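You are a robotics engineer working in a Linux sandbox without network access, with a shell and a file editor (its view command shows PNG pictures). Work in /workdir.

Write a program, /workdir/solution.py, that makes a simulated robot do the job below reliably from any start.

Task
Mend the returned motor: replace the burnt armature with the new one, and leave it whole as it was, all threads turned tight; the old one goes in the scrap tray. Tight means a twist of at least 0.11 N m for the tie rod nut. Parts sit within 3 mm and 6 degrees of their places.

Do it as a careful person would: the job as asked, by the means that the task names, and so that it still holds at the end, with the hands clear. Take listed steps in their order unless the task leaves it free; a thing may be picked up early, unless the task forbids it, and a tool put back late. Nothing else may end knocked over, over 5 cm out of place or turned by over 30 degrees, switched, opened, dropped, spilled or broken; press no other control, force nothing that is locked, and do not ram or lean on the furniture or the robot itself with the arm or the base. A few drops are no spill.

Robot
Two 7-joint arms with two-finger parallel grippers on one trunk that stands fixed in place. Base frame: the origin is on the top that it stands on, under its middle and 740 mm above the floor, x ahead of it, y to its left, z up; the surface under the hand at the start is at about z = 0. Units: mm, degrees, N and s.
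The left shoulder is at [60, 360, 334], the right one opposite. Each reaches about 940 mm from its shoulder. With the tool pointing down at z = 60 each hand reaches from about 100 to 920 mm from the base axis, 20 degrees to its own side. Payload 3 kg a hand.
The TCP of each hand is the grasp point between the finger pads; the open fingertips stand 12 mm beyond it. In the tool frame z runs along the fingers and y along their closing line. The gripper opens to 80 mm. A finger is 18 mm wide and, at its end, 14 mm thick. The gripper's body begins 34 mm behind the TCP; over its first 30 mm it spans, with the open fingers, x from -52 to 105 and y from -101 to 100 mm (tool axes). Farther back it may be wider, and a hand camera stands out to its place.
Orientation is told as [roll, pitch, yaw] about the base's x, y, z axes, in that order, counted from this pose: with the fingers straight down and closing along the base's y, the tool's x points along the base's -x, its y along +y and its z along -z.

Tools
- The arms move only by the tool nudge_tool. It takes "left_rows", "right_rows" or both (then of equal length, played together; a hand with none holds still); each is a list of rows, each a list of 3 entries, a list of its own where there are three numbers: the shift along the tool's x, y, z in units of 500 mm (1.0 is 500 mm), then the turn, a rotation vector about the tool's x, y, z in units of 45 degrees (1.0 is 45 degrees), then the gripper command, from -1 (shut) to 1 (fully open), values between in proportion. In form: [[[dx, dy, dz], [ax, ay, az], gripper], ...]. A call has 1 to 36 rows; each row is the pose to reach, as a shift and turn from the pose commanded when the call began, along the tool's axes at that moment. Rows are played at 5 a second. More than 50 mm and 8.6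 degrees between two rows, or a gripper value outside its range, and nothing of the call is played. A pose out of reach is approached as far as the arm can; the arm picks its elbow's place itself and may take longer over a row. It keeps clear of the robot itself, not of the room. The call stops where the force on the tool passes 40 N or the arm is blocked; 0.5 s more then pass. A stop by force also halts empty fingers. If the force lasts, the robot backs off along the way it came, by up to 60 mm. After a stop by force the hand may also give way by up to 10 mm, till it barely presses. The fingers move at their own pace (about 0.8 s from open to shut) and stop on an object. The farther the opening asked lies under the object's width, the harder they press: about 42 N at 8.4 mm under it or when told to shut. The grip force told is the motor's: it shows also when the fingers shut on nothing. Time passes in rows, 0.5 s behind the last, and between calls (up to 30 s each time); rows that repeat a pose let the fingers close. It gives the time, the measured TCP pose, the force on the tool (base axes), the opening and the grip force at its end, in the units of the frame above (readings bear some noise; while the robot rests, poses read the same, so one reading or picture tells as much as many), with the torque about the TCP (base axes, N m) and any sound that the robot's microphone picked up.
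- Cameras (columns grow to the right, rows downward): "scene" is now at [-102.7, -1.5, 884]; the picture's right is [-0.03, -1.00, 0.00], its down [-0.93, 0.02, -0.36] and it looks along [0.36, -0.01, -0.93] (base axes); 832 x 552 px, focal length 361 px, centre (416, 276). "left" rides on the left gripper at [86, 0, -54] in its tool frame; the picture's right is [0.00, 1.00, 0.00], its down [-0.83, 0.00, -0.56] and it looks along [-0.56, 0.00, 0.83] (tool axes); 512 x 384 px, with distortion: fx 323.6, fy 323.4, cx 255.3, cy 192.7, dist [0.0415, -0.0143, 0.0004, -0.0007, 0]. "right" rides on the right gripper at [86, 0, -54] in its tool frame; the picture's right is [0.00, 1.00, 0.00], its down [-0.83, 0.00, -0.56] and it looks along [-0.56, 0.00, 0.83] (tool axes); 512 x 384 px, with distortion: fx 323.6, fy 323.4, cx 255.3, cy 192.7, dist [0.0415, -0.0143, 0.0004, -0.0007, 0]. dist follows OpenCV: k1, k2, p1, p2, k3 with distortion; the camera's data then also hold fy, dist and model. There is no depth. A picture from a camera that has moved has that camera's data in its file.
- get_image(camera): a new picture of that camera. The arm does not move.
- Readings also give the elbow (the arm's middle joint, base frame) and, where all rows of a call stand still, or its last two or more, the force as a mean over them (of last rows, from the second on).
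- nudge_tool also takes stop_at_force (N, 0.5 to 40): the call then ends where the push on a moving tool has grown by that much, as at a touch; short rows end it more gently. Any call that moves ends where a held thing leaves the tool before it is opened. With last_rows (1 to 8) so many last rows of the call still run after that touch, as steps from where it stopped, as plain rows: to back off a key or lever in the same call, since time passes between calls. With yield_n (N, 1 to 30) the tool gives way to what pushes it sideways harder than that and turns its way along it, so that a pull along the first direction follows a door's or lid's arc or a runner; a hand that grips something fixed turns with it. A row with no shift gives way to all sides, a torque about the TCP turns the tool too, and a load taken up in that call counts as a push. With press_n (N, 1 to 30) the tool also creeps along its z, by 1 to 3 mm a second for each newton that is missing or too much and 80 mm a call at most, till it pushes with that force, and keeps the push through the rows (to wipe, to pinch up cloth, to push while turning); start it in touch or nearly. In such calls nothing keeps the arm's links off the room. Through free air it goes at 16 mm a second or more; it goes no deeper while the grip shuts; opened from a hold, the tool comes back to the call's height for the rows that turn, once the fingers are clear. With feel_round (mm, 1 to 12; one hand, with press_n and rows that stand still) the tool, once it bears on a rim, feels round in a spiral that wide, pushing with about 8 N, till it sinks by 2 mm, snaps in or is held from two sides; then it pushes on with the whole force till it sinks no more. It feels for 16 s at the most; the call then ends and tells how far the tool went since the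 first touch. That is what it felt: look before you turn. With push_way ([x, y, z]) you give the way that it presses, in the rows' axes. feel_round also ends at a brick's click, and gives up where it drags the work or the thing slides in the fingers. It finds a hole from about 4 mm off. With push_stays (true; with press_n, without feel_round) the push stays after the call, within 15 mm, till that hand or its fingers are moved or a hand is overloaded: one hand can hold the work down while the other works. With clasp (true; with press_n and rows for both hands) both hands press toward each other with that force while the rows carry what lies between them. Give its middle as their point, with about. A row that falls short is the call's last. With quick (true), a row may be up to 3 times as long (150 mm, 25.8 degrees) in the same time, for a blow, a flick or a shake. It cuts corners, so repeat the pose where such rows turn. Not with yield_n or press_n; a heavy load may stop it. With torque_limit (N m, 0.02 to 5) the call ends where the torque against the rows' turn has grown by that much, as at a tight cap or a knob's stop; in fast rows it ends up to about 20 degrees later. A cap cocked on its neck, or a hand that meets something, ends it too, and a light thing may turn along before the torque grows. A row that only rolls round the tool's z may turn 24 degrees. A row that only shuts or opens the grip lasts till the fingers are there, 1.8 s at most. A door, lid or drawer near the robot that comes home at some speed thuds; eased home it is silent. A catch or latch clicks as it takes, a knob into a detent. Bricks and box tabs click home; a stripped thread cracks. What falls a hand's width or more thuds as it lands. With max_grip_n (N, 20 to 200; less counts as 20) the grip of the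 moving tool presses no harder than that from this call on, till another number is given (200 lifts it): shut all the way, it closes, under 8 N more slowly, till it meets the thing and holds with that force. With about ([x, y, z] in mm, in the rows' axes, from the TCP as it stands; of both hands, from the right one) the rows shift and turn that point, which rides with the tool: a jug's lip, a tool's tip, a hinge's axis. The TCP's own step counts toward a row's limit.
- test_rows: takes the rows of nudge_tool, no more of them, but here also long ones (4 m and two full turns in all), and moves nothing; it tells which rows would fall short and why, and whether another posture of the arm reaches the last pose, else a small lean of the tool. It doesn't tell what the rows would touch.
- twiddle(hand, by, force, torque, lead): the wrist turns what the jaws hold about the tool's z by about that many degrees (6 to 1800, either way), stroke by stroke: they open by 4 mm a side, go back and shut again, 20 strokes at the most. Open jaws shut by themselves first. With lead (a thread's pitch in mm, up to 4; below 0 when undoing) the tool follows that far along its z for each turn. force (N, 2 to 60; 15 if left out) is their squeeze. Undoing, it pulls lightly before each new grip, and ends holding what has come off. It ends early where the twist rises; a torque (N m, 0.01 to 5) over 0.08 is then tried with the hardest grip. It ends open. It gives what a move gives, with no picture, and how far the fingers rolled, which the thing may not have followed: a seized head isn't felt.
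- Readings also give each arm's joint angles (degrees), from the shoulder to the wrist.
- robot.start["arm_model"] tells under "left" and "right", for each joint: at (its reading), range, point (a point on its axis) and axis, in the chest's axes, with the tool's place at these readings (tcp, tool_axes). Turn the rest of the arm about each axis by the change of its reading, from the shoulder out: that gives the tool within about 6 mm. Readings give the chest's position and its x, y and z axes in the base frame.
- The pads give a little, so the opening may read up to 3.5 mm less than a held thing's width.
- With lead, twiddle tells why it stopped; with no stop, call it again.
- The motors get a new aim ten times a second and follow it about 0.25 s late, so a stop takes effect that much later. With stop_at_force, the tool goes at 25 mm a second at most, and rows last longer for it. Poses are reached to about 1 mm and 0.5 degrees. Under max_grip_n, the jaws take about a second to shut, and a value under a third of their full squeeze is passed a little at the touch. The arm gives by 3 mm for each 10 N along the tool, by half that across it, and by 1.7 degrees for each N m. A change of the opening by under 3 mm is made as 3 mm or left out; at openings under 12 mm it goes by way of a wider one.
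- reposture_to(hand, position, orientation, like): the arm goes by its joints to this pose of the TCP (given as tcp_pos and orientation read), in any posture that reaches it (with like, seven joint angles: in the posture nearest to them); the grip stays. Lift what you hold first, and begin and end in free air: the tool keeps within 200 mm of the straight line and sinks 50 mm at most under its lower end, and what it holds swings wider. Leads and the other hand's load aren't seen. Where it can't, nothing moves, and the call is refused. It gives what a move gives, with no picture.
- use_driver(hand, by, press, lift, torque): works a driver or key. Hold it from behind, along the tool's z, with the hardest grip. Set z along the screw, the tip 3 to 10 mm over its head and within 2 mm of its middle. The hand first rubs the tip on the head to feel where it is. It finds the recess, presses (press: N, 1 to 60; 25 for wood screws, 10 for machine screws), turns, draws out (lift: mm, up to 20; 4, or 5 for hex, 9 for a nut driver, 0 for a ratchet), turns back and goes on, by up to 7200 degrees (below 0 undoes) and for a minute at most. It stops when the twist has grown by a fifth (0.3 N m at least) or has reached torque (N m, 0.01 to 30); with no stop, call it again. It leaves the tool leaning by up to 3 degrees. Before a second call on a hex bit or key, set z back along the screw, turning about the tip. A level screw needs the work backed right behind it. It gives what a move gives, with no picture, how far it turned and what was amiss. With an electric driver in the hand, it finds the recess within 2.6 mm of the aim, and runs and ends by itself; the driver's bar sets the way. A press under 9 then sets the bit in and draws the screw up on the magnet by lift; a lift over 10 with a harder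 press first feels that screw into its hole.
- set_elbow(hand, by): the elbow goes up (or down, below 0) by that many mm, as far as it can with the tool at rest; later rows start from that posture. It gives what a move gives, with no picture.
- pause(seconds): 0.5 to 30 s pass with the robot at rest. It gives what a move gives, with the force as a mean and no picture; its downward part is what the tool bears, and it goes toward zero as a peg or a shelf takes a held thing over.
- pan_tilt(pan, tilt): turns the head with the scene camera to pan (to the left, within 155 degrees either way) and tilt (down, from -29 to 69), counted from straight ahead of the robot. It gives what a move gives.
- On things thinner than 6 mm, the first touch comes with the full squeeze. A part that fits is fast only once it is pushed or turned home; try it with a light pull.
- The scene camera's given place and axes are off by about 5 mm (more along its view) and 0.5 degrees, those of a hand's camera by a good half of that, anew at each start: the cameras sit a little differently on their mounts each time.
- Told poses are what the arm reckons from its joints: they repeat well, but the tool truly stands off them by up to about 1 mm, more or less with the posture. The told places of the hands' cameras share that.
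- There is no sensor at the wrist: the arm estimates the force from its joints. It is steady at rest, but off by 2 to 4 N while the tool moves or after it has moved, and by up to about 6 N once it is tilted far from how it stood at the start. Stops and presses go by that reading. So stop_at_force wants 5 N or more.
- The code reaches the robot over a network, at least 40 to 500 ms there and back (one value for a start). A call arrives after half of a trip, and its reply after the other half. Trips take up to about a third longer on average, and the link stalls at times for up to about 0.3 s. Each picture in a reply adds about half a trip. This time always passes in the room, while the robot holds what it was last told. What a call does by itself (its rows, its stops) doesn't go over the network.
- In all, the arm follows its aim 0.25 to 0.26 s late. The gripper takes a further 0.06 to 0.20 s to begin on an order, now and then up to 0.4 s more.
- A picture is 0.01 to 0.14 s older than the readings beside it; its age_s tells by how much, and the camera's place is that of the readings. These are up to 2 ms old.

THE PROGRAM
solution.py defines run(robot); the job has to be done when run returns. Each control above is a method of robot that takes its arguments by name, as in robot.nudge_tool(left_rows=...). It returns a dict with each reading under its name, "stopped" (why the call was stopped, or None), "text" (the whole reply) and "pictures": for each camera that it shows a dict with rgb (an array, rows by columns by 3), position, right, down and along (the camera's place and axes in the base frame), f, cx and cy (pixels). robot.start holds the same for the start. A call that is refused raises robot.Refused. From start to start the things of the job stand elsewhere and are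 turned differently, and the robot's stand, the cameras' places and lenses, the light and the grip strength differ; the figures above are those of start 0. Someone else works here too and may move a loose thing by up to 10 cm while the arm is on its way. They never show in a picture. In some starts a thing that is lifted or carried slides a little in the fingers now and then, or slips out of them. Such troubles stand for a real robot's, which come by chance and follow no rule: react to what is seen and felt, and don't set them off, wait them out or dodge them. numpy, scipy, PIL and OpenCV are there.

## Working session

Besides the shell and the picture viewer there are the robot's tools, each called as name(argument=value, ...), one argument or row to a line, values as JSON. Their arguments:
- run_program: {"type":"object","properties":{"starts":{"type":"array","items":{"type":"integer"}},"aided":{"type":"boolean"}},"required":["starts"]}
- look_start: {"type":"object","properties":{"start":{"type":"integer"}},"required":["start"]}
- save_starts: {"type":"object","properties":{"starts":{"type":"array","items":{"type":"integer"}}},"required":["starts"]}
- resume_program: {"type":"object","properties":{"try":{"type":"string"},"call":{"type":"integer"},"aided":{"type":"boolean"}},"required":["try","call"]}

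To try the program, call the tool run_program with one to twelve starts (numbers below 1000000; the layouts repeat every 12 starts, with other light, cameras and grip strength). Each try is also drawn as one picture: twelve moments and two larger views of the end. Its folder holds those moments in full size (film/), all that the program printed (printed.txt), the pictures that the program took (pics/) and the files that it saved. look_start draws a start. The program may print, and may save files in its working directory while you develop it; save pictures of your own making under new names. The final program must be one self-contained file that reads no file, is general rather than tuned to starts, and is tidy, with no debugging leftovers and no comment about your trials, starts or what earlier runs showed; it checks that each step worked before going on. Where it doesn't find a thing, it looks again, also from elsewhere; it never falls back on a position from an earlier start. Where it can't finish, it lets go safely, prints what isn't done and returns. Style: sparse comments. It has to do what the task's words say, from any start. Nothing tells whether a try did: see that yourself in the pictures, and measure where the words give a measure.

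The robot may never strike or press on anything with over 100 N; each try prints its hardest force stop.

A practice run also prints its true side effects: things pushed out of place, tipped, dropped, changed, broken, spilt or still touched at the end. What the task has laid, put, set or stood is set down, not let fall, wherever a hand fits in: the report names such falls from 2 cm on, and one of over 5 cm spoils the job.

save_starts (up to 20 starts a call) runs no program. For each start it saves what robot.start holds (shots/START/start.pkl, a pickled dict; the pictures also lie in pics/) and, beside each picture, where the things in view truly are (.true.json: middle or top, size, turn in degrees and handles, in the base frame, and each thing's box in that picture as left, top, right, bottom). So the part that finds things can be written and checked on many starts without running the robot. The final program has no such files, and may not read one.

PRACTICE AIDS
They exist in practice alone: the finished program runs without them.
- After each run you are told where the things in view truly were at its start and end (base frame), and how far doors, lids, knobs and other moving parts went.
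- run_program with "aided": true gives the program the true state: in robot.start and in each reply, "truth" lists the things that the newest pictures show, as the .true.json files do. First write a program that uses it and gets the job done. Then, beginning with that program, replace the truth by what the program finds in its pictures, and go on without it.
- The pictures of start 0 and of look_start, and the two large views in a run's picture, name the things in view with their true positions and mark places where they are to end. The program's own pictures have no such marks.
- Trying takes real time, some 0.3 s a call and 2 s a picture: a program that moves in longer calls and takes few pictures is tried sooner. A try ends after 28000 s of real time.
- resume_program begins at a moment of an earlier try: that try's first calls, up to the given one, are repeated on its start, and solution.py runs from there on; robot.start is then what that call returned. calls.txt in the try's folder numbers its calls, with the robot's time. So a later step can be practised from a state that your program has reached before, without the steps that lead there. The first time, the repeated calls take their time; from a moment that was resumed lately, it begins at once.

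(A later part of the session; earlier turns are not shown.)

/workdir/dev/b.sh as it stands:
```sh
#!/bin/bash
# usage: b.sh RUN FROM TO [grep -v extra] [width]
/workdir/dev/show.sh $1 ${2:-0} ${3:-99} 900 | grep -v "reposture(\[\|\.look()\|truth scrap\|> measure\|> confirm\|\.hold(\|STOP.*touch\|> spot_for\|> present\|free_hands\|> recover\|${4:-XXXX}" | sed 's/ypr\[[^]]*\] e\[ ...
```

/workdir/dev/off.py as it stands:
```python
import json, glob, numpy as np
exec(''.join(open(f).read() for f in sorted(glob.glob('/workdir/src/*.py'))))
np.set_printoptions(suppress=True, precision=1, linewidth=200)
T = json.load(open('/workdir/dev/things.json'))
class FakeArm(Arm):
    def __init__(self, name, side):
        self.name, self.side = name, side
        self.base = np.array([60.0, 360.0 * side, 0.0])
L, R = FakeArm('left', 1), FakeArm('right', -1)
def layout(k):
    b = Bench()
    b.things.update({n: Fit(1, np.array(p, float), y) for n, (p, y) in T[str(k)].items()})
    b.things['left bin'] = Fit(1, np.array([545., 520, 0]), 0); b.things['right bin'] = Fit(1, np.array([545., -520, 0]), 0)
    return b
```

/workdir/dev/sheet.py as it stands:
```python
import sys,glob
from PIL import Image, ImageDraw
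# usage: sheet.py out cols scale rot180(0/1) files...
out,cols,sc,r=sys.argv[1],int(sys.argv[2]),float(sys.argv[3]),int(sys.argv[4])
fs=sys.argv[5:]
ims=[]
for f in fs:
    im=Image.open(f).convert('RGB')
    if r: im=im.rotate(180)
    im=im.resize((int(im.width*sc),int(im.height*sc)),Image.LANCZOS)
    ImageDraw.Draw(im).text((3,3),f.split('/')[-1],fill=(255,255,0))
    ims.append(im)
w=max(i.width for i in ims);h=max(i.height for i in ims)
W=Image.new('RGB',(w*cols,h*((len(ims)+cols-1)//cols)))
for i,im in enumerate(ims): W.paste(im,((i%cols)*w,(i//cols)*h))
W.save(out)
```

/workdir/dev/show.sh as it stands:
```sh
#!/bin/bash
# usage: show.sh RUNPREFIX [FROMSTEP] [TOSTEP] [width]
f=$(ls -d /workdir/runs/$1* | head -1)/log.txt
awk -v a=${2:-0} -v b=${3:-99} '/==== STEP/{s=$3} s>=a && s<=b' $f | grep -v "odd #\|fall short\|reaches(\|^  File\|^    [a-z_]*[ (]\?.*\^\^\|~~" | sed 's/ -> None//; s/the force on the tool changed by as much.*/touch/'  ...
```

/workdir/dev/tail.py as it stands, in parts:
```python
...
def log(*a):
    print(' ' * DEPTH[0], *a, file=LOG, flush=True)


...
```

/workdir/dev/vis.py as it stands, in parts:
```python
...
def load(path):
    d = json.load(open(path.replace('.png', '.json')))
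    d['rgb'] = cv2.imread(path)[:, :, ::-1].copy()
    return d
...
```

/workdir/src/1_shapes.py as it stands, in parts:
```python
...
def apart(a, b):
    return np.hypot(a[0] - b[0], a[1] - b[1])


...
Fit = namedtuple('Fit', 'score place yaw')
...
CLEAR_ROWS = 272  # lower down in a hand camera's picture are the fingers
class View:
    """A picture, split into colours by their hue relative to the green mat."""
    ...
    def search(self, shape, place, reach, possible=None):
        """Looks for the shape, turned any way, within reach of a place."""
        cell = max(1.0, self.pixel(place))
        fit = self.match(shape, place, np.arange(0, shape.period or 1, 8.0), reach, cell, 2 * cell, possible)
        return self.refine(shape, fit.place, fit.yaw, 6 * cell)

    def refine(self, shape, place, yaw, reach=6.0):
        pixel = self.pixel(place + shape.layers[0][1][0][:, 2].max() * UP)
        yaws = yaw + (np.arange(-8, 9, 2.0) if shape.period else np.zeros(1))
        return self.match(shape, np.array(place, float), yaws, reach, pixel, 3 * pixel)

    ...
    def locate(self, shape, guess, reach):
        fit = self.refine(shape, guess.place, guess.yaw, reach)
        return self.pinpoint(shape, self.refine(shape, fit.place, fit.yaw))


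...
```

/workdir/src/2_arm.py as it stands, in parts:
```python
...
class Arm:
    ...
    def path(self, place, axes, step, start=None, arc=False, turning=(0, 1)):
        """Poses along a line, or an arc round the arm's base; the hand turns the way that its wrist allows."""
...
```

```bash
cd /workdir && cat runs/035_start103/printed.txt | cut -c1-150 | head -30; grep -n "new armature" runs/035_start107/log.txt | grep truth | cut -c1-120; dev/b.sh 035_start103 10 11 "settle\|L.feel(\[2[01]" 170 | head -130
```

```text
Trouble in "take off the shield": the shield slipped out of the left hand
Trouble in "fit the armature": the armature slipped out of the right hand
Trouble in "fit the armature": the left hand was stopped: stopped in row 13 (left hand): the arm was blocked (arm near the other arm); the commanded p
Trouble in "fit the ring": the ring does not go on
Trouble in "fit the ring": the ring slipped out of the left hand
Trouble in "fit the ring": the hand has no room to take the ring
Trouble in "fit the ring": the hand has no room to take the ring
Trouble in "fit the ring": the hand has no room to take the ring
Trouble in "fit the ring": the hand has no room to take the ring
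Trouble in "fit the ring": the hand has no room to take the ring
Not done: fit the ring, fit the spacer, fit the bearing, fit the shield, fit the first nut, fit the second nut, tighten the nuts, check the motor
12:        truth new armature [299.0, -141.0, 15.0] yaw 100.0 tilt 90
 ==== STEP 10 fit the armature after call 306 t 732.2
 > fit(armature)
 truth burnt armature [320.0, 356.0, 19.0] yaw -37.0 tilt 90
 locate(RODS Fit(0.72 [208.91 49.27 0. ] -90.7) 8.00) -> Fit(0.87 [209.42 49.02 0. ] -89.3) 
 locate(RODS Fit(0.87 [209.42 49.02 0. ] -89.3) 8.00) -> Fit(0.86 [208.72 49.28 0. ] -89.9) 
 < measure -> Fit(0.86 [209.07 49.15 0. ] -89.6) 
 > hand_over_new()
 > ready_spare()
 > find(armature)
 locate(ARMATURE Fit(0.48 [372.46 -343.27 0. ] 147.9) 14) -> Fit(0.44 [373.04 -346.7 0. ] 148.2) 
 locate(ARMATURE Fit(0.44 [373.04 -346.7 0. ] 148.2) 14) -> Fit(0.51 [373.46 -341.1 0. ] 147.8) 
 < measure -> Fit(0.44 [373.25 -343.9 0. ] 148.0) 
 < find -> R 
 > take(R armature Grasp([-0.85 0. 16.81] [30. 46. 180. 25. 0. 0.]))
 R.feel([373.96 -344.35 16.81]) -> False | #336 t798 p[374. -344.8 16.9] F[2. 1.2 2.1] T0.02 gap 45.4/0
 R.close_on(30 2.50) | #337 t799 p[374. -344.8 17. ] F[2. 0.9 2.2] T0.01 gap 29.2/30
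 !! take(R armature Grasp([-0.85 0. 16.81] [30. 46. 180. 25. 0. 0.])) the armature slipped out of the right hand 
 !! hand_over_new() the armature slipped out of the right hand 
 !! fit(armature) the armature slipped out of the right hand 
 > find(armature )
 STOP #348 nudge_tool stopped in row 13 (left hand): the arm was blocked (arm near the other arm); the commanded pose is now the measured one
 !! find(armature ) the left hand was stopped: stopped in row 13 (left hand): the arm was blocked (arm near the other arm); the commanded pose is now the measured one 
 !! recover() the left hand was stopped: stopped in row 13 (left hand): the arm was blocked (arm near the other arm); the commanded pose is now the measured one 
 > find(armature )
 truth new armature [366.0, -341.0, 15.0] yaw 58.0 tilt 90
 search(ARMATURE [374.3 -344.5 0. ] 160 ) -> Fit(0.76 [369.17 -344.88 0. ] 148.0) 
 locate(ARMATURE Fit(0.76 [369.17 -344.88 0. ] 148.0) 14) -> Fit(0.50 [372.49 -342.42 0. ] 147.3) 
 locate(ARMATURE Fit(0.50 [372.49 -342.42 0. ] 147.3) 14) -> Fit(0.46 [372.26 -348.91 0. ] 147.8) 
 < measure -> Fit(0.46 [372.37 -345.67 0. ] 147.5) 
 < find -> R 
 ==== STEP 10 fit the armature after call 376 t 862.9
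 > fit(armature)
 locate(RODS Fit(0.86 [209.07 49.15 0. ] -89.6) 8.00) -> Fit(0.85 [208.77 49.27 0. ] -89.8) 
 locate(RODS Fit(0.85 [208.77 49.27 0. ] -89.8) 8.00) -> Fit(0.86 [209.29 48.96 0. ] -89.3) 
 < measure -> Fit(0.85 [209.03 49.12 0. ] -89.6) 
 > hand_over_new()
 > ready_spare()
 > find(armature)
 locate(ARMATURE Fit(0.46 [372.37 -345.67 0. ] 147.5) 14) -> Fit(0.51 [372.39 -342.76 0. ] 147.3) 
 locate(ARMATURE Fit(0.51 [372.39 -342.76 0. ] 147.3) 14) -> Fit(0.43 [372.14 -348.94 0. ] 147.7) 
 < measure -> Fit(0.43 [372.26 -345.85 0. ] 147.5) 
 < find -> R 
 > take(R armature Grasp([-0.85 0. 16.81] [30. 46. 180. 25. 0. 0.]))
 R.feel([372.98 -346.3 16.81]) -> False | #402 t926 p[372.7 -346.4 16.6] F[2.9 -0.6 1. ] T-0.05 gap 46.1/0
 R.close_on(30 2.50) | #403 t928 p[372.7 -346.5 16.7] F[3. -1.6 1. ] T-0.05 gap 29.2/31
 R.feel([320. 98.19 349.15]) -> False | #416 t963 p[320. 97.7 349.4] F[2. 1.7 -1.2] T0.30 gap 29.2/31
 > grip_at([320. 100. 402.7] 180 5 24)
 L.feel([320. 100. 402.7]) -> False | #420 t970 p[320.5 100.6 402.8] F[-0.6 1.5 -0.2] T0.14 gap 28.8/0
 L.close_on(5) | #421 t971 p[320.4 100.3 403.1] F[-1.2 1.3 0.2] T0.09 gap 4.3/31
 R.release(52) | #422 t973 p[320.1 98. 349.4] F[2.4 1.9 -0.2] T0.36 gap 52.2/0
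 > lower_onto(armature)
 L.release(19) | #438 t1017 p[209. 48.3 108.7] F[0.2 1.5 0.8] T0.16 gap 18.4/0
 > probe(armature 7)
 < probe -> 13.90 
 ==== STEP 11 fit the ring after call 444 t 1030.2
 > fit(ring)
 truth new armature [210.0, 49.0, 64.0] yaw 143.0 tilt 0
 locate(RODS Fit(0.85 [209.03 49.12 0. ] -89.6) 8.00) -> Fit(0.86 [208.74 49.04 0. ] -89.9) 
 locate(RODS Fit(0.86 [208.74 49.04 0. ] -89.9) 8.00) -> Fit(0.85 [209.18 48.82 0. ] -89.5) 
 < measure -> Fit(0.85 [208.96 48.93 0. ] -89.7) 
 > fetch(ring)
 > find(ring)
 locate(RING Fit(13.83 [460. 378. 0.] 60.0) 14) -> Fit(0.33 [464.67 381.01 0. ] 76.0) 
 locate(RING Fit(0.33 [464.67 381.01 0. ] 76.0) 14) -> Fit(0.82 [464.88 384.11 0. ] 90.4) 
 < measure -> Fit(0.33 [464.77 382.56 0. ] 83.2) 
 < find -> L 
 > posture(L ring)
 < posture -> upright 
 best_grasp(L [8] ring) -> Grasp([0. 0. 14.] [44. 60. 0. 0. 0. 0.]) 
 > take(L ring Grasp([0. 0. 14.] [44. 60. 0. 0. 0. 0.]))
 L.feel([464.77 382.56 14. ]) -> False | #463 t1066 p[464.9 382.6 13.9] F[-0.2 1.7 0.1] T0.17 gap 59.8/0
 L.close_on(44 2.50) | #464 t1068 p[464.8 382.7 14. ] F[-0.2 1.5 0.2] T0.15 gap 44.6/31
 > lower_onto(ring)
 !! lower_onto(ring) the ring does not go on 
 !! fit(ring) the ring does not go on 
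 > park(L)
 < spot_for -> Fit(13.94 [460. 366. 0.] 60.0) 
 > set_down(L Fit(13.94 [460. 366. 0.] 60.0) Grasp([0. 0. 14.] [44. 60. 0. 0. 0. 0.]))
 L.feel([460. 366. 12.]) -> True | #526 t1182 p[459.2 365.9 13.8] F[-0.2 1.2 0.3] T0.08 gap 44.6/30
 L.release(60.60) | #527 t1183 p[459.3 365.9 13.8] F[-0.1 1.1 -0.1] T0.06 gap 60.5/0
 ==== STEP 11 fit the ring after call 528 t 1185.2
 > fit(ring)
 truth brush ring [460.0, 369.0, 6.0] yaw 67.0 tilt 0
 locate(RODS Fit(0.85 [208.96 48.93 0. ] -89.7) 8.00) -> Fit(0.85 [208.81 49.12 0. ] -90.0) 
 locate(RODS Fit(0.85 [208.81 49.12 0. ] -90.0) 8.00) -> Fit(0.86 [209.24 48.76 0. ] -89.6) 
 < measure -> Fit(0.85 [209.02 48.94 0. ] -89.8) 
 > fetch(ring)
 > find(ring)
 locate(RING Fit(13.94 [460. 366. 0.] 60.0) 14) -> Fit(0.70 [460.37 366.33 0. ] 66.5) 
 locate(RING Fit(0.70 [460.37 366.33 0. ] 66.5) 30) -> Fit(0.79 [460.19 366.2 0. ] 66.5) 
 < measure -> Fit(0.70 [460.28 366.26 0. ] 66.5) 
 < find -> L 
 > posture(L ring)
 < posture -> upright 
 best_grasp(L [8] ring) -> Grasp([0. 0. 14.] [44. 60. 0. 0. 0. 0.]) 
 > take(L ring Grasp([0. 0. 14.] [44. 60. 0. 0. 0. 0.]))
 L.feel([460.28 366.26 14. ]) -> False | #547 t1224 p[460.2 366.5 14. ] F[0.1 0.8 0.5] T0.06 gap 60.5/0
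 L.close_on(44 2.50) | #548 t1226 p[460.2 366.5 14.1] F[0.1 0.9 0.5] T0.07 gap 43.9/32
 > lower_onto(ring)
 !! lower_onto(ring) the ring slipped out of the left hand 
 !! fit(ring) the ring slipped out of the left hand 
 > find(ring )
 truth brush ring [345.0, -91.0, 6.0] yaw 107.0 tilt 180
 truth tie rod nut [332.0, -153.0, 7.0] yaw -62.0 tilt 0
 search(RING [304.6 -132.5 0. ] 160 ) -> Fit(0.89 [345.54 -92.23 0. ] 107.0) 
 locate(RING Fit(0.89 [345.54 -92.23 0. ] 107.0) 14) -> Fit(0.74 [342.75 -92.45 0. ] 106.5) 
 locate(RING Fit(0.74 [342.75 -92.45 0. ] 106.5) 30) -> Fit(0.86 [342.82 -91.86 0. ] 106.3) 
 < measure -> Fit(0.74 [342.79 -92.15 0. ] 106.4) 
 < find -> L 
 ==== STEP 11 fit the ring after call 572 t 1263.1
 > fit(ring)
 locate(RODS Fit(0.85 [209.02 48.94 0. ] -89.8) 8.00) -> Fit(0.84 [209.59 49.32 0. ] -90.0) 
 locate(RODS Fit(0.84 [209.59 49.32 0. ] -90.0) 8.00) -> Fit(0.85 [210.23 49.03 0. ] -89.4) 
 < measure -> Fit(0.84 [209.91 49.17 0. ] -89.7) 
 > fetch(ring)
 > find(ring)
 locate(RING Fit(0.74 [342.79 -92.15 0. ] 106.4) 14) -> Fit(0.75 [342.52 -92.37 0. ] 106.6) 
 locate(RING Fit(0.75 [342.52 -92.37 0. ] 106.6) 30) -> Fit(0.85 [342.52 -92.07 0. ] 106.3) 
 < measure -> Fit(0.75 [342.52 -92.22 0. ] 106.4) 
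 < find -> L 
 > posture(L ring)
 < posture -> upright 
 !! best_grasp(L [8] ring) the hand has no room to take the ring 
 !! fetch(ring) the hand has no room to take the ring 
 !! fit(ring) the hand has no room to take the ring 
 ==== STEP 11 fit the ring after call 590 t 1294.3
 > fit(ring)
 locate(RODS Fit(0.84 [209.91 49.17 0. ] -89.7) 8.00) -> Fit(0.84 [209.92 49.42 0. ] -90.2) 
 locate(RODS Fit(0.84 [209.92 49.42 0. ] -90.2) 8.00) -> Fit(0.86 [210.71 48.96 0. ] -89.5) 
 < measure -> Fit(0.84 [210.31 49.19 0. ] -89.8) 
```

```bash
cd /workdir && grep -n "#548 " -A14 runs/035_start103/log.txt | cut -c1-260; sed -n 548,556p runs/035_start103/calls.txt; echo; grep -n "shield slipped" -B8 -A22 runs/035_start103/log.txt | cut -c1-200 | head -60
```

```text
509:    L.close_on(44 2.50) -> None | #548 t1226 p[460.2 366.5  14.1] ypr[66.4 -0.1  0. ] e[-0.08  0.24  0.1 ] F[0.1 0.9 0.5] T0.07 gap 43.9/32 j[ 62 -49  76  12]
510:    L.hold(ring Fit(0.70 [460.28 366.26   0.  ] 66.5) Grasp([ 0.  0. 14.] [44. 60.  0.  0.  0.  0.])) -> None | #548 t1226 p[460.2 366.5  14.1] ypr[66.4 -0.1  0. ] e[-0.08  0.24  0.1 ] F[0.1 0.9 0.5] T0.07 gap 43.9/32 j[ 62 -49  76  12]
511-  > lower_onto(ring)
512-   !! L.reposture([270. -60. 330.]) the ring slipped out of the left hand | #558 t1241 p[ 304.6 -132.5  285.5] ypr[-156.1   -0.1   -0.3] e[0. 0. 0.] F[-0.3  1.2  0.3] T0.06 gap 0.0/24 j[130 -68   9 -99]
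513-   !! lower_onto(ring) the ring slipped out of the left hand 
514-  !! fit(ring) the ring slipped out of the left hand 
515- > recover()
516-  > free_hands()
517-  > find(ring <generator object Job.sightings at 0x7f91d2ec63b0>)
518-   L.reposture([270. -60. 330.]) -> None | #563 t1249 p[269.9 -60.2 329.6] ypr[-108.4   -0.2   -0.1] e[0. 0. 0.] F[-0.8  1.5 -0.2] T0.10 gap 20.2/0 j[ 61   1   0 -45]
519-   L.look() ->  | #566 t1252 p[ 251.4 -151.6  246. ] ypr[-160.1   25.3   -0.2] e[-0.1   0.08  0.4 ] F[ 0.9  3.9 -0.1] T-0.12 gap 20.2/0 j[ 67   9 -31 -64]
520-         truth brush ring [345.0, -91.0, 6.0] yaw 107.0 tilt 180
521-         truth tie rod nut [332.0, -153.0, 7.0] yaw -62.0 tilt 0
522-   search(RING [ 304.6 -132.5    0. ] 160 <function Job.sightings.<locals>.<lambda> at 0x7f91e73abc40>) -> Fit(0.89 [345.54 -92.23   0.  ] 107.0) 
523-   > measure(L RING Fit(0.89 [345.54 -92.23   0.  ] 107.0) 14 True)
524-    L.look() ->  | #569 t1256 p[346.6 -91.5 128. ] ypr[167.4   0.2  -0.1] e[ 0.56  0.32 -0.11] F[-0.7  1.4 -0.2] T0.01 gap 20.2/0 j[  47   10   -5 -130]
548 1227.5 s nudge_tool
549 1228.0 s test_rows
550 1235.4 s nudge_tool
551 1237.3 s reposture_to
552 1238.6 s reposture_to
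553 1241.4 s reposture_to
554 1242.6 s nudge_tool
555 1243.8 s nudge_tool
556 1244.1 s test_rows

182-   L.feel([208.91  49.27 110.3 ]) -> False | #183 t408 p[209.1  49.4 110.6] ypr[-91.    0.3   0. ] e[0.19 0.13 0.3 ] F[0.2 0.6 1.1] T0.00 gap 59.0/0 j[ 47  18   4 -29]
183-   L.close_on(45) -> None | #184 t410 p[209.1  49.4 110.7] ypr[-91.    0.3   0.1] e[0.19 0.13 0.4 ] F[0.4 0.7 1. ] T0.00 gap 44.3/31 j[ 47  18   3 -29]
184-  L.hold(shield Fit(1.00 [209.1  49.4  88.3] -90.7) Grasp([ 0.  0. 22.] [45. 61.  0.  0.  0.  0.])) -> None | #184 t410 p[209.1  49.4 110.7] ypr[-91.    0.3   0.1] e[0.19 0.13 0.4 ] F[0.4 0.7 1. ]
185-  > park(L)
186-   > spot_for(shield ((L Grasp([ 0.  0. 22.] [45. 61.  0.  0.  0.  0.])) (L Grasp([ 0.  0. 22.] [45. 61.  0.  0.  0.  0.]))))
187-    reaches(L [ 172. -102.   22.] ypr[120.   0.   0.]) -> True 
188-   < spot_for -> Fit(15.14 [ 172. -102.    0.] 120.0) 
189-   > set_down(L Fit(15.14 [ 172. -102.    0.] 120.0) Grasp([ 0.  0. 22.] [45. 61.  0.  0.  0.  0.]))
190:    !! set_down(L Fit(15.14 [ 172. -102.    0.] 120.0) Grasp([ 0.  0. 22.] [45. 61.  0.  0.  0.  0.])) the shield slipped out of the left hand 
191:   !! park(L) the shield slipped out of the left hand 
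192:  !! take_off(shield) the shield slipped out of the left hand 
193- > recover()
194-  > free_hands()
195-  > find(shield <generator object Job.sightings at 0x7f91d2ec6110>)
196-   L.look() ->  | #194 t426 p[ 156.9 -114.5  245.1] ypr[-119.7   25.1    0.1] e[-0.49  0.06 -0.19] F[0.3 1.6 0.1] T-0.01 gap 25.9/0 j[ 64  19 -17 -27]
197-         truth motor housing [210.0, 50.0, 76.0] yaw -89.0 tilt 0
198-         truth brush ring [210.0, 50.0, 82.0] yaw -89.0 tilt 0
199-         truth end shield [189.0, -61.0, 14.0] yaw 165.0 tilt 0
200-         truth tie rod nut [306.0, -29.0, 7.0] yaw -70.0 tilt 0
201-         truth tie rod nut [330.0, -149.0, 7.0] yaw -60.0 tilt 0
202-   search(SHIELD [185.9 -65.7   0. ] 160 <function Job.sightings.<locals>.<lambda> at 0x7f91e73abc40>) -> Fit(0.93 [189.74 -61.34   0.  ] 164.7) 
203-   > measure(L SHIELD Fit(0.93 [189.74 -61.34   0.  ] 164.7) 14 True)
204-    L.look() ->  | #197 t431 p[189.9 -60.9 128. ] ypr[-27.9   0.3   0.1] e[ 0.16  0.24 -0.01] F[1.4 1.  1.8] T-0.14 gap 25.9/0 j[57 14 -2 46]
205-    locate(SHIELD Fit(0.93 [189.74 -61.34   0.  ] 164.7) 14) -> Fit(0.89 [188.17 -61.86   0.  ] 164.6) 
206-    L.look() ->  | #200 t437 p[189.5 -61.4 128.9] ypr[152.1  -0.1  -0.1] e[-0.18 -0.07  0.7 ] F[0.8 0.1 0.4] T-0.07 gap 25.9/0 j[  41   30   -5 -130]
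207-          truth brass spacer [210.0, 50.0, 98.0] yaw -89.0 tilt 0
208-          truth rear bearing [210.0, 50.0, 106.0] yaw -89.0 tilt 0
209-          truth burnt armature [210.0, 50.0, 64.0] yaw -89.0 tilt 0
210-    locate(SHIELD Fit(0.89 [188.17 -61.86   0.  ] 164.6) 30) -> Fit(0.90 [187.28 -62.07   0.  ] 164.6) 
211-   < measure -> Fit(0.89 [187.72 -61.97   0.  ] 164.6) 
212-  < find -> L 
213- ==== STEP 4 take off the shield after call 200 t 437.2
214- > take_off(shield)
```

```bash
cd /workdir && awk '/==== STEP 9/{n++} n==1' runs/035_start98/log.txt | cut -c1-330 | head -50
```

```text
 ==== STEP 9 scrap the old armature after call 276 t 597.2
 > scrap_old()
  L.reposture([ 10. 920. 400.]) -> None | #279 t604 p[  9.5 920.2 399.4] ypr[50.3  0.  -0.2] e[0. 0. 0.] F[ 0.9 -0.9  0.4] T-0.03 gap 60.1/0 j[-84 -11   0 -45]
  R.look() ->  | #284 t620 p[209.8 199.2 252.6] ypr[139.9   9.7   0. ] e[-0.21  0.02  0.02] F[ 1.9 -0.5 -1.1] T-0.07 gap 29.2/32 j[ 46  32 -19 -50]
        truth motor housing [210.0, -150.0, 76.0] yaw -89.0 tilt 0
        truth brush ring [380.0, 270.0, 6.0] yaw -2.0 tilt 0
        truth end shield [208.0, 30.0, 14.0] yaw -149.0 tilt 0
        truth tie rod nut [353.0, 114.0, 7.0] yaw -69.0 tilt 0
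        truth tie rod nut [328.0, 162.0, 7.0] yaw -112.0 tilt 0
        truth burnt armature [214.0, 195.0, 250.0] yaw -45.0 tilt 106
  search(TRAY [203.8  204.86   0.  ] 160 <function Job.sightings.<locals>.<lambda> at 0x7f93521a3c40>) -> Fit(0.84 [207.08 199.82   0.  ] 56.4) 
  reaches(R [207.08 199.82  23.  ] ypr[56.4 14.   0. ]) -> False 
  reaches(R [207.08 199.82  23.  ] ypr[-123.6   14.     0. ]) -> False 
  reaches(R [207.08 199.82  23.  ] ypr[36.4 14.   0. ]) -> False 
  reaches(R [207.08 199.82  23.  ] ypr[-143.6   14.     0. ]) -> False 
  reaches(R [207.08 199.82  23.  ] ypr[16.4 14.   0. ]) -> False 
     odd #285 {'right hand would fall short': 'row 19, 20, 21, 22 (row 19: the arm would meet the other arm; short by 13.0 mm and 0.0 degrees; another posture of the arm reaches the last pose)'}
     odd #286 {'right hand would fall short': 'row 25, 26, 27, 28 (row 25: the arm would meet the other arm; short by 13.0 mm and 0.0 degrees; another posture of the arm reaches the last pose)'}
     odd #287 {'right hand would fall short': 'row 25, 26, 27, 28 (row 25: the arm would meet the other arm; short by 13.0 mm and 0.0 degrees; another posture of the arm reaches the last pose)'}
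     odd #288 {'right hand would fall short': 'row 17, 18 (row 17: the arm would meet the other arm; short by 24.0 mm and 0.0 degrees; another posture of the arm reaches the last pose)'}
     odd #289 {'right hand would fall short': 'row 21, 22, 23, 24 (row 21: the arm would meet the other arm; short by 12.0 mm and 0.0 degrees; another posture of the arm reaches the last pose)'}
     odd #290 {'right hand would fall short': 'row 27, 28, 29, 30 (row 27: the arm would meet the other arm; short by 12.0 mm and 0.0 degrees; another posture of the arm reaches the last pose)'}
     odd #291 {'right hand would fall short': 'row 27, 28, 29, 30 (row 27: the arm would meet the other arm; short by 12.0 mm and 0.0 degrees; another posture of the arm reaches the last pose)'}
     odd #292 {'right hand would fall short': 'row 18, 19 (row 18: the arm would meet the other arm; short by 35.0 mm and 0.0 degrees; another posture of the arm reaches the last pose)'}
     odd #293 {'right hand would fall short': 'row 23, 24, 25, 26 (row 23: the arm would meet the other arm; short by 12.0 mm and 0.0 degrees; another posture of the arm reaches the last pose)'}
     odd #294 {'right hand would fall short': 'row 29, 30, 31, 32 (row 29: the arm would meet the other arm; short by 12.0 mm and 0.0 degrees; another posture of the arm reaches the last pose)'}
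  reaches(R [207.08 199.82  23.  ] ypr[96.4 14.   0. ]) -> False 
  reaches(R [207.08 199.82  23.  ] ypr[-103.6   14.     0. ]) -> False 
  reaches(R [207.08 199.82  23.  ] ypr[-163.6   14.     0. ]) -> False 
  !! best_grasp(R [10] tray) the hand has no room to take the tray 
  !! scrap_old() the hand has no room to take the tray 
 > recover()
  > free_hands()
```

```bash
cd /workdir && ls runs/035_start96/pics | grep png | tr '\n' ' '; ls runs/004_start0/pics | grep png | tr '\n' ' '; python - <<'EOF'
import re,glob,collections
import numpy as np
d=collections.defaultdict(list)
for f in glob.glob('runs/035*/log.txt'):
    for l in open(f):
        m=re.search(r'(locate|search)\((\w+) .*-> Fit\(([\d.]+)',l)
        if m: d[m[1],m[2]].append(float(m[3]))
for k in sorted(d): print(k,len(d[k]),np.percentile(d[k],[0,5,15,30,50,90]).round(2))
EOF
```

```text
000_left.png 000_right.png 000_scene.png 012_scene.png 018_left.png 021_left.png 026_left.png 030_left.png 038_left.png 055_left.png 059_left.png 325_right.png 330_right.png 348_left.png 351_left.png 354_left.png 359_left.png 368_right.png 423_left.png 426_left.png 430_left.png 433_left.png 439_left.png 464_left.png 467_left.png 470_left.png 473_left.png 479_left.png 497_left.png 500_left.png 503_left.png 506_left.png 512_left.png 539_left.png 542_left.png 545_left.png 548_left.png 555_left.png 571_left.png 574_left.png 580_left.png 603_left.png 606_left.png 609_left.png 612_left.png 618_left.png 693_left.png 696_left.png 699_left.png 703_left.png 709_left.png 795_left.png 798_left.png 000_left.png 000_right.png 000_scene.png 003_right.png 006_right.png 008_right.png 010_right.png 013_right.png 015_right.png 017_right.png 020_right.png 022_right.png 024_right.png 027_right.png 029_right.png ('locate', 'ARMATURE') 78 [0.43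 0.48 0.56 0.58 0.66 0.74]
('locate', 'BEARING') 12 [0.39 0.4  0.55 0.65 0.67 0.79]
('locate', 'MOTOR') 56 [0.65 0.69 0.71 0.71 0.72 0.73]
('locate', 'NUT') 34 [0.36 0.36 0.36 0.36 0.85 0.89]
('locate', 'RING') 36 [0.   0.33 0.69 0.75 0.8  0.87]
('locate', 'RODS') 76 [0.61 0.76 0.79 0.82 0.84 0.87]
('locate', 'ROD_TIP') 22 [0.9  0.92 0.94 0.95 0.97 1.  ]
('locate', 'SHIELD') 14 [0.84 0.86 0.87 0.89 0.9  0.91]
('locate', 'SPACER') 10 [0.75 0.77 0.81 0.83 0.89 0.91]
('search', 'ARMATURE') 14 [0.41 0.55 0.67 0.75 0.82 0.93]
('search', 'BEARING') 4 [0.15 0.15 0.16 0.17 0.17 0.28]
('search', 'MOTOR') 24 [0.65 0.69 0.69 0.7  0.72 0.74]
('search', 'NUT') 1 [0.48 0.48 0.48 0.48 0.48 0.48]
('search', 'RING') 2 [0.89 0.89 0.89 0.9  0.9  0.91]
('search', 'SHIELD') 1 [0.93 0.93 0.93 0.93 0.93 0.93]
('search', 'STAND') 12 [0.73 0.74 0.77 0.81 0.9  0.94]
('search', 'TRAY') 26 [0.7  0.79 0.82 0.82 0.87 0.93]
```

```bash
cd /workdir && python dev/sheet.py /tmp/a.png 3 0.9 1 runs/004_start0/pics/003_right.png runs/004_start0/pics/010_right.png runs/004_start0/pics/013_right.png runs/035_start96/pics/018_left.png runs/035_start96/pics/348_left.png runs/035_start96/pics/423_left.png
```

```text
(no output)
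```

View /tmp/a.png

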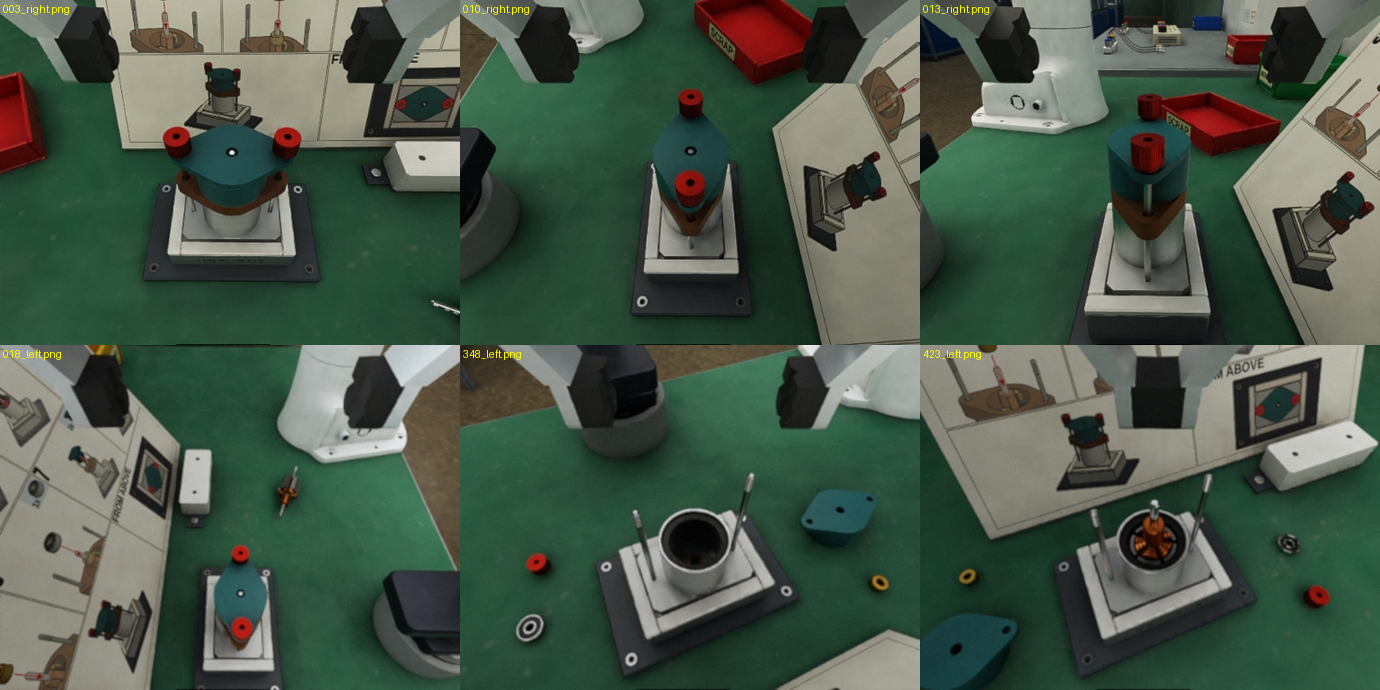

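```bash
cd /workdir && sed -n 336,352p runs/035_start103/calls.txt | tr '\n' ';'; echo; grep -n "STOP #348" -B10 -A14 runs/035_start103/log.txt | cut -c1-250; tail -3 runs/035_start103/printed.txt | cut -c1-300; grep -h "#3[0-4][0-9] " runs/035_start103/log.txt | grep reposture | cut -c1-220
```

```text
336 797.6 s nudge_tool;337 799.0 s nudge_tool;338 800.6 s nudge_tool;339 801.8 s nudge_tool;340 803.2 s nudge_tool;341 807.0 s nudge_tool;342 807.3 s test_rows;343 810.4 s nudge_tool;344 814.1 s reposture_to;345 816.9 s reposture_to;346 820.3 s reposture_to;347 820.7 s test_rows;348 824.7 s nudge_tool;349 825.9 s nudge_tool;350 827.1 s nudge_tool;351 827.5 s test_rows;352 830.5 s nudge_tool;
323-    R.hold(armature Fit(0.44 [ 373.25 -343.9     0.  ] 148.0) Grasp([-0.85  0.   16.81] [ 30.  46. 180.  25.   0.   0.])) -> None | #337 t799 p[ 374.  -344.8   17. ] ypr[-31.9  24.8   0.2] e[ 0.04 -0.45  0.19] F[2.  0.9 2.2] T0.01 gap 29.2/30 j[ 
324-    !! take(R armature Grasp([-0.85  0.   16.81] [ 30.  46. 180.  25.   0.   0.])) the armature slipped out of the right hand 
325-   !! hand_over_new() the armature slipped out of the right hand 
326-  !! fit(armature) the armature slipped out of the right hand 
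327- > recover()
328-  > free_hands()
329-  > find(armature <generator object Job.sightings at 0x7f91d2ec6260>)
330-   R.reposture([  10. -920.  400.]) -> None | #344 t814 p[   9.3 -920.   399.9] ypr[-50.1  -0.    0.1] e[0. 0. 0.] F[ 0.3 -0.9  0.2] T-0.17 gap 20.2/0 j[-85  -9   0 -45]
331-   L.reposture([400. 460. 380.]) -> None | #345 t817 p[399.8 459.2 380.3] ypr[-28.6  -0.1   0. ] e[0. 0. 0.] F[-0.1  1.4 -0.7] T-0.08 gap 65.9/0 j[-17   0   0 -45]
332-   L.reposture([270. -60. 330.]) -> None | #346 t820 p[269.5 -60.3 329.7] ypr[-108.5   -0.1    0. ] e[0. 0. 0.] F[-1.2  2.1 -0.2] T0.20 gap 65.9/0 j[ 61   2   0 -45]
333:      STOP #348 nudge_tool stopped in row 13 (left hand): the arm was blocked (arm near the other arm); the commanded pose is now the measured one
334-   !! find(armature <generator object Job.sightings at 0x7f91d2ec6260>) the left hand was stopped: stopped in row 13 (left hand): the arm was blocked (arm near the other arm); the commanded pose is now the measured one 
335-  !! recover() the left hand was stopped: stopped in row 13 (left hand): the arm was blocked (arm near the other arm); the commanded pose is now the measured one 
336- > recover()
337-  > free_hands()
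338-  > find(armature <generator object Job.sightings at 0x7f91d2ec6260>)
339-   L.reposture([270. -60. 330.]) -> None | #353 t832 p[270.1 -59.8 330.2] ypr[-108.3   -0.3    0. ] e[0. 0. 0.] F[-0.4  0.1 -1.4] T-0.07 gap 72.0/0 j[ 61   1   0 -45]
340-      odd #354 {'left hand would fall short': 'row 13 (row 13: the arm would meet the other arm; short by 12.0 mm and 3.0 degrees; no clear posture reaches the last pose from here; it does with the tool turned by [-14.0, 0.0, -6.0] degrees about 
341-      odd #355 {'left hand would fall short': 'row 25 (row 25: the arm would meet the other arm; short by 5.0 mm and 3.0 degrees; no clear posture reaches the last pose from here; it does with the tool turned by [-14.0, 0.0, -6.0] degrees about t
342-      odd #356 {'left hand would fall short': 'row 24, 25 (row 24: the arm would meet the other arm; short by 8.0 mm and 0.0 degrees; no clear posture reaches the last pose from here; it does with the tool turned by [-14.0, 0.0, -6.0] degrees abo
343-      odd #357 {'left hand would fall short': 'row 21 (row 21: the arm would meet the other arm; short by 8.0 mm and 0.0 degrees; no clear posture reaches the last pose from here; it does with the tool turned by [-14.0, 0.0, -6.0] degrees about t
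344-      odd #358 {'left hand would fall short': 'row 15 (row 15: the arm would meet the other arm; short by 6.0 mm and 0.0 degrees; no clear posture reaches the last pose from here; it does with the tool turned by [-14.0, 0.0, -6.0] degrees about t
345-      odd #359 {'left hand would fall short': 'row 27 (row 27: the arm would meet the other arm; short by 6.0 mm and 0.0 degrees; no clear posture reaches the last pose from here; it does with the tool turned by [-14.0, 0.0, -6.0] degrees about t
346-      odd #360 {'left hand would fall short': 'row 27 (row 27: the arm would meet the other arm; short by 6.0 mm and 0.0 degrees; no clear posture reaches the last pose from here; it does with the tool turned by [-14.0, 0.0, -6.0] degrees about t
347-      odd #361 {'left hand would fall short': 'row 22 (row 22: the arm would meet the other arm; short by 8.0 mm and 0.0 degrees; no clear posture reaches the last pose from here; it does with the tool turned by [-14.0, 0.0, -6.0] degrees about t
Trouble in "fit the ring": the hand has no room to take the ring
Trouble in "fit the ring": the hand has no room to take the ring
Not done: fit the ring, fit the spacer, fit the bearing, fit the shield, fit the first nut, fit the second nut, tighten the nuts, check the motor
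   R.reposture([ 400. -460.  380.]) -> None | #310 t744 p[ 400.4 -459.9  379.9] ypr[28.7  0.2  0.1] e[0. 0. 0.] F[0.  0.5 0.5] T-0.10 gap 45.4/0 j[-18   1   1 -45]
   R.reposture([  10. -920.  400.]) -> None | #313 t748 p[   9.6 -919.9  399.4] ypr[-49.9   0.1   0.1] e[0. 0. 0.] F[ 0.5 -0.9 -0.7] T-0.10 gap 45.4/0 j[-84 -10   0 -45]
    L.reposture([400. 460. 380.]) -> None | #314 t751 p[400.3 459.9 380. ] ypr[-28.5   0.    0.1] e[0. 0. 0.] F[0.5 0.8 0. ] T0.22 gap 59.8/0 j[-17   0   0 -45]
    L.reposture([270. -60. 330.]) -> None | #315 t755 p[270.2 -60.4 329.6] ypr[-108.3    0.     0.2] e[0. 0. 0.] F[ 0.1  1.4 -1. ] T0.22 gap 59.8/0 j[ 61   1   0 -45]
     L.reposture([ 10. 920. 400.]) -> None | #324 t774 p[  9.8 920.4 399.8] ypr[49.9  0.  -0.2] e[0. 0. 0.] F[ 0.5  1.2 -0.1] T-0.04 gap 59.8/0 j[-82 -12   0 -45]
      R.reposture([ 400. -460.  380.]) -> None | #325 t777 p[ 400.1 -459.3  380.2] ypr[28.5  0.1 -0.2] e[0. 0. 0.] F[ 1.3  1.6 -0.3] T-0.15 gap 45.4/0 j[-17   0   0 -45]
   R.reposture([  10. -920.  400.]) -> None | #344 t814 p[   9.3 -920.   399.9] ypr[-50.1  -0.    0.1] e[0. 0. 0.] F[ 0.3 -0.9  0.2] T-0.17 gap 20.2/0 j[-85  -9   0 -45]
   L.reposture([400. 460. 380.]) -> None | #345 t817 p[399.8 459.2 380.3] ypr[-28.6  -0.1   0. ] e[0. 0. 0.] F[-0.1  1.4 -0.7] T-0.08 gap 65.9/0 j[-17   0   0 -45]
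   L.reposture([270. -60. 330.]) -> None | #346 t820 p[269.5 -60.3 329.7] ypr[-108.5   -0.1    0. ] e[0. 0. 0.] F[-1.2  2.1 -0.2] T0.20 gap 65.9/0 j[ 61   2   0 -45]
```

```bash
cd /workdir && cat > dev/replay.py <<'EOF'
import re, glob, sys
sys.path.insert(0, '/workdir/dev')
from vis import load
from off import *
def cases(pattern):
    """(run, picture file, kind, shape name, guess, result) for each logged locate/search on a hand picture"""
    for run in sorted(glob.glob('/workdir/runs/' + pattern)):
        pics = {c: iter(sorted(glob.glob(run + '/pics/*_%s.png' % n), key=lambda f: int(f.split('/')[-1].split('_')[0]))[1:]) for c, n in (('L', 'left'), ('R', 'right'))}
        cur = None
        for l in open(run + '/log.txt'):
            m = re.search(r'([LR])\.look\(\)', l)
            if m: cur = next(pics[m[1]], None)
            m = re.search(r'(locate|search)\((\w+) .*-> Fit\(([-\d.]+) \[([^\]]*)\] ([-\d.]+)\)', l)
            if m and cur: yield run.split('/')[-1], cur, m[1], m[2], Fit(float(m[3]), np.array(m[4].split(), float), float(m[5]))
EOF
cat > /tmp/t1.py <<'EOF'
import sys; sys.path.insert(0,'/workdir/dev')
from replay import *
import collections
out=collections.defaultdict(list)
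for run,f,kind,name,fit in cases('035*'):
    if kind=='locate' and name in ('NUT','SPACER','RING','SHIELD','BEARING'):
        v=View(load(f),0.0,CLEAR_ROWS); s=globals()[name]
        a=v.locate(s,fit,8); b=v.locate(s._replace(layers=s.layers[1:]),fit,8)
        oa=v.refine(s,a.place,a.yaw); ob=v.refine(s._replace(layers=s.layers[1:]),a.place,a.yaw)
        out[name].append((round(a.score,2),round(b.score,2),round(apart(oa.place,a.place),1),round(apart(ob.place,a.place),1),round(apart(a.place,b.place),1)))
for k,v in out.items(): print(k,sorted(set(v)))
EOF
python /tmp/t1.py | sed 's/np.float64//g; s/[()]//g; s/, / /g' | fold -w 200
```

```text
RING [0.02 0.02 8.8 8.8 13.8 0.67 0.53 1.1 1.6 0.0 0.67 0.77 0.1 0.1 0.0 0.68 0.81 0.4 0.1 0.0 0.69 0.58 0.1 0.5 0.0 0.74 0.61 0.3 0.3 0.0 0.76 0.69 0.5 0.4 0.0 0.76 0.8 0.3 0.5 0.0 0.77 0.67 0.4 0.1 
0.0 0.77 0.67 0.4 0.3 0.0 0.78 0.64 0.5 0.5 0.0 0.79 0.69 0.4 0.2 0.0 0.79 0.69 0.4 0.3 0.0 0.79 0.69 0.5 0.3 0.0 0.79 0.7 0.5 0.4 0.0 0.79 0.71 0.5 0.5 0.0 0.81 0.9 0.0 0.1 0.0 0.85 0.77 0.4 0.3 0.0 
0.87 0.8 0.6 0.6 0.0 0.87 0.88 0.4 0.3 0.0 0.88 0.82 0.2 0.1 0.0 0.89 0.84 0.3 0.3 0.0 0.89 0.93 0.2 0.1 0.0 0.9 0.84 0.3 0.2 0.0 0.9 0.85 0.4 0.4 0.0 0.9 0.95 0.4 0.3 0.0 0.9 0.95 0.5 0.4 0.0 0.9 0.9
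5 0.5 0.5 0.0 0.9 0.96 0.3 0.3 0.0 0.9 0.96 0.5 0.4 0.0 0.91 0.88 0.1 0.2 0.0 0.91 0.96 0.5 0.4 0.0 0.91 0.96 0.6 0.5 0.0 0.92 0.93 0.2 0.2 0.0 0.92 0.96 0.4 0.4 0.0 0.93 0.96 0.5 0.6 0.0]
SPACER [0.73 0.57 0.5 3.1 0.0 0.8 0.67 0.7 1.6 0.0 0.81 0.68 0.9 1.3 0.0 0.82 0.74 0.9 1.7 0.0 0.87 0.77 0.8 1.1 0.0 0.9 0.81 0.8 1.0 0.0 0.9 0.85 0.7 0.9 0.0 0.9 0.85 0.8 0.9 0.0 0.91 0.86 0.8 0.9 0.
0 0.93 0.88 0.8 0.8 0.0]
BEARING [0.39 0.18 0.2 0.2 0.0 0.41 0.19 0.7 0.7 0.0 0.57 0.57 0.1 0.1 0.0 0.59 0.59 0.1 0.1 0.0 0.61 0.61 0.1 0.1 0.0 0.62 0.62 0.3 0.3 0.0 0.67 0.66 0.6 0.6 0.0 0.68 0.68 0.9 0.9 0.0 0.69 0.69 1.6 1
.6 0.0 0.72 0.72 1.0 1.0 0.0 0.78 0.78 1.6 1.6 0.0 0.88 0.88 1.4 1.4 0.0]
SHIELD [0.8 0.77 0.1 0.1 0.0 0.82 0.77 0.2 0.2 0.0 0.83 0.82 0.4 0.4 0.0 0.85 0.84 0.5 0.5 0.0 0.87 0.85 0.1 0.1 0.0 0.88 0.85 0.4 0.3 0.0 0.88 0.86 0.1 0.1 0.0 0.91 0.89 0.2 0.2 0.0 0.91 0.9 0.2 0.2 
0.0 0.92 0.89 0.1 0.1 0.0 0.92 0.89 0.4 0.4 0.0 0.92 0.9 0.3 0.3 0.0 0.92 0.91 0.2 0.2 0.0 0.93 0.92 0.1 0.1 0.0]
NUT [0.36 0.37 2.2 1.9 0.2 0.36 0.38 0.0 0.4 0.7 0.36 0.38 0.3 1.0 0.0 0.36 0.38 0.7 1.4 0.0 0.36 0.38 0.8 1.6 0.0 0.36 0.38 0.9 1.6 0.0 0.36 0.38 1.1 1.6 0.1 0.36 0.38 1.2 1.6 0.1 0.36 0.38 1.8 2.5 0
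.1 0.36 0.38 2.2 1.9 0.0 0.36 0.38 2.2 2.0 0.0 0.36 0.38 2.3 2.1 0.0 0.36 0.38 2.5 1.9 0.1 0.36 0.38 3.7 3.1 0.1 0.83 0.75 0.8 0.8 0.0 0.84 0.74 0.6 0.5 0.0 0.84 0.81 0.8 0.7 0.0 0.85 0.84 0.5 0.4 0.0
 0.86 0.79 0.7 0.7 0.0 0.86 0.81 1.0 1.0 0.0 0.86 0.83 0.7 0.8 0.0 0.87 0.8 0.5 0.5 0.0 0.87 0.83 0.9 0.9 0.0 0.87 0.85 0.6 0.5 0.0 0.87 0.86 0.5 0.5 0.0 0.88 0.8 0.5 0.5 0.0 0.88 0.83 0.8 0.8 0.0 0.8
8 0.86 0.9 1.0 0.0 0.89 0.84 0.4 0.5 0.0 0.89 0.85 0.4 0.4 0.0 0.89 0.86 0.6 0.6 0.0 0.9 0.86 0.4 0.4 0.0 0.9 0.88 0.5 0.5 0.0 0.9 0.92 0.3 0.3 0.0]
```

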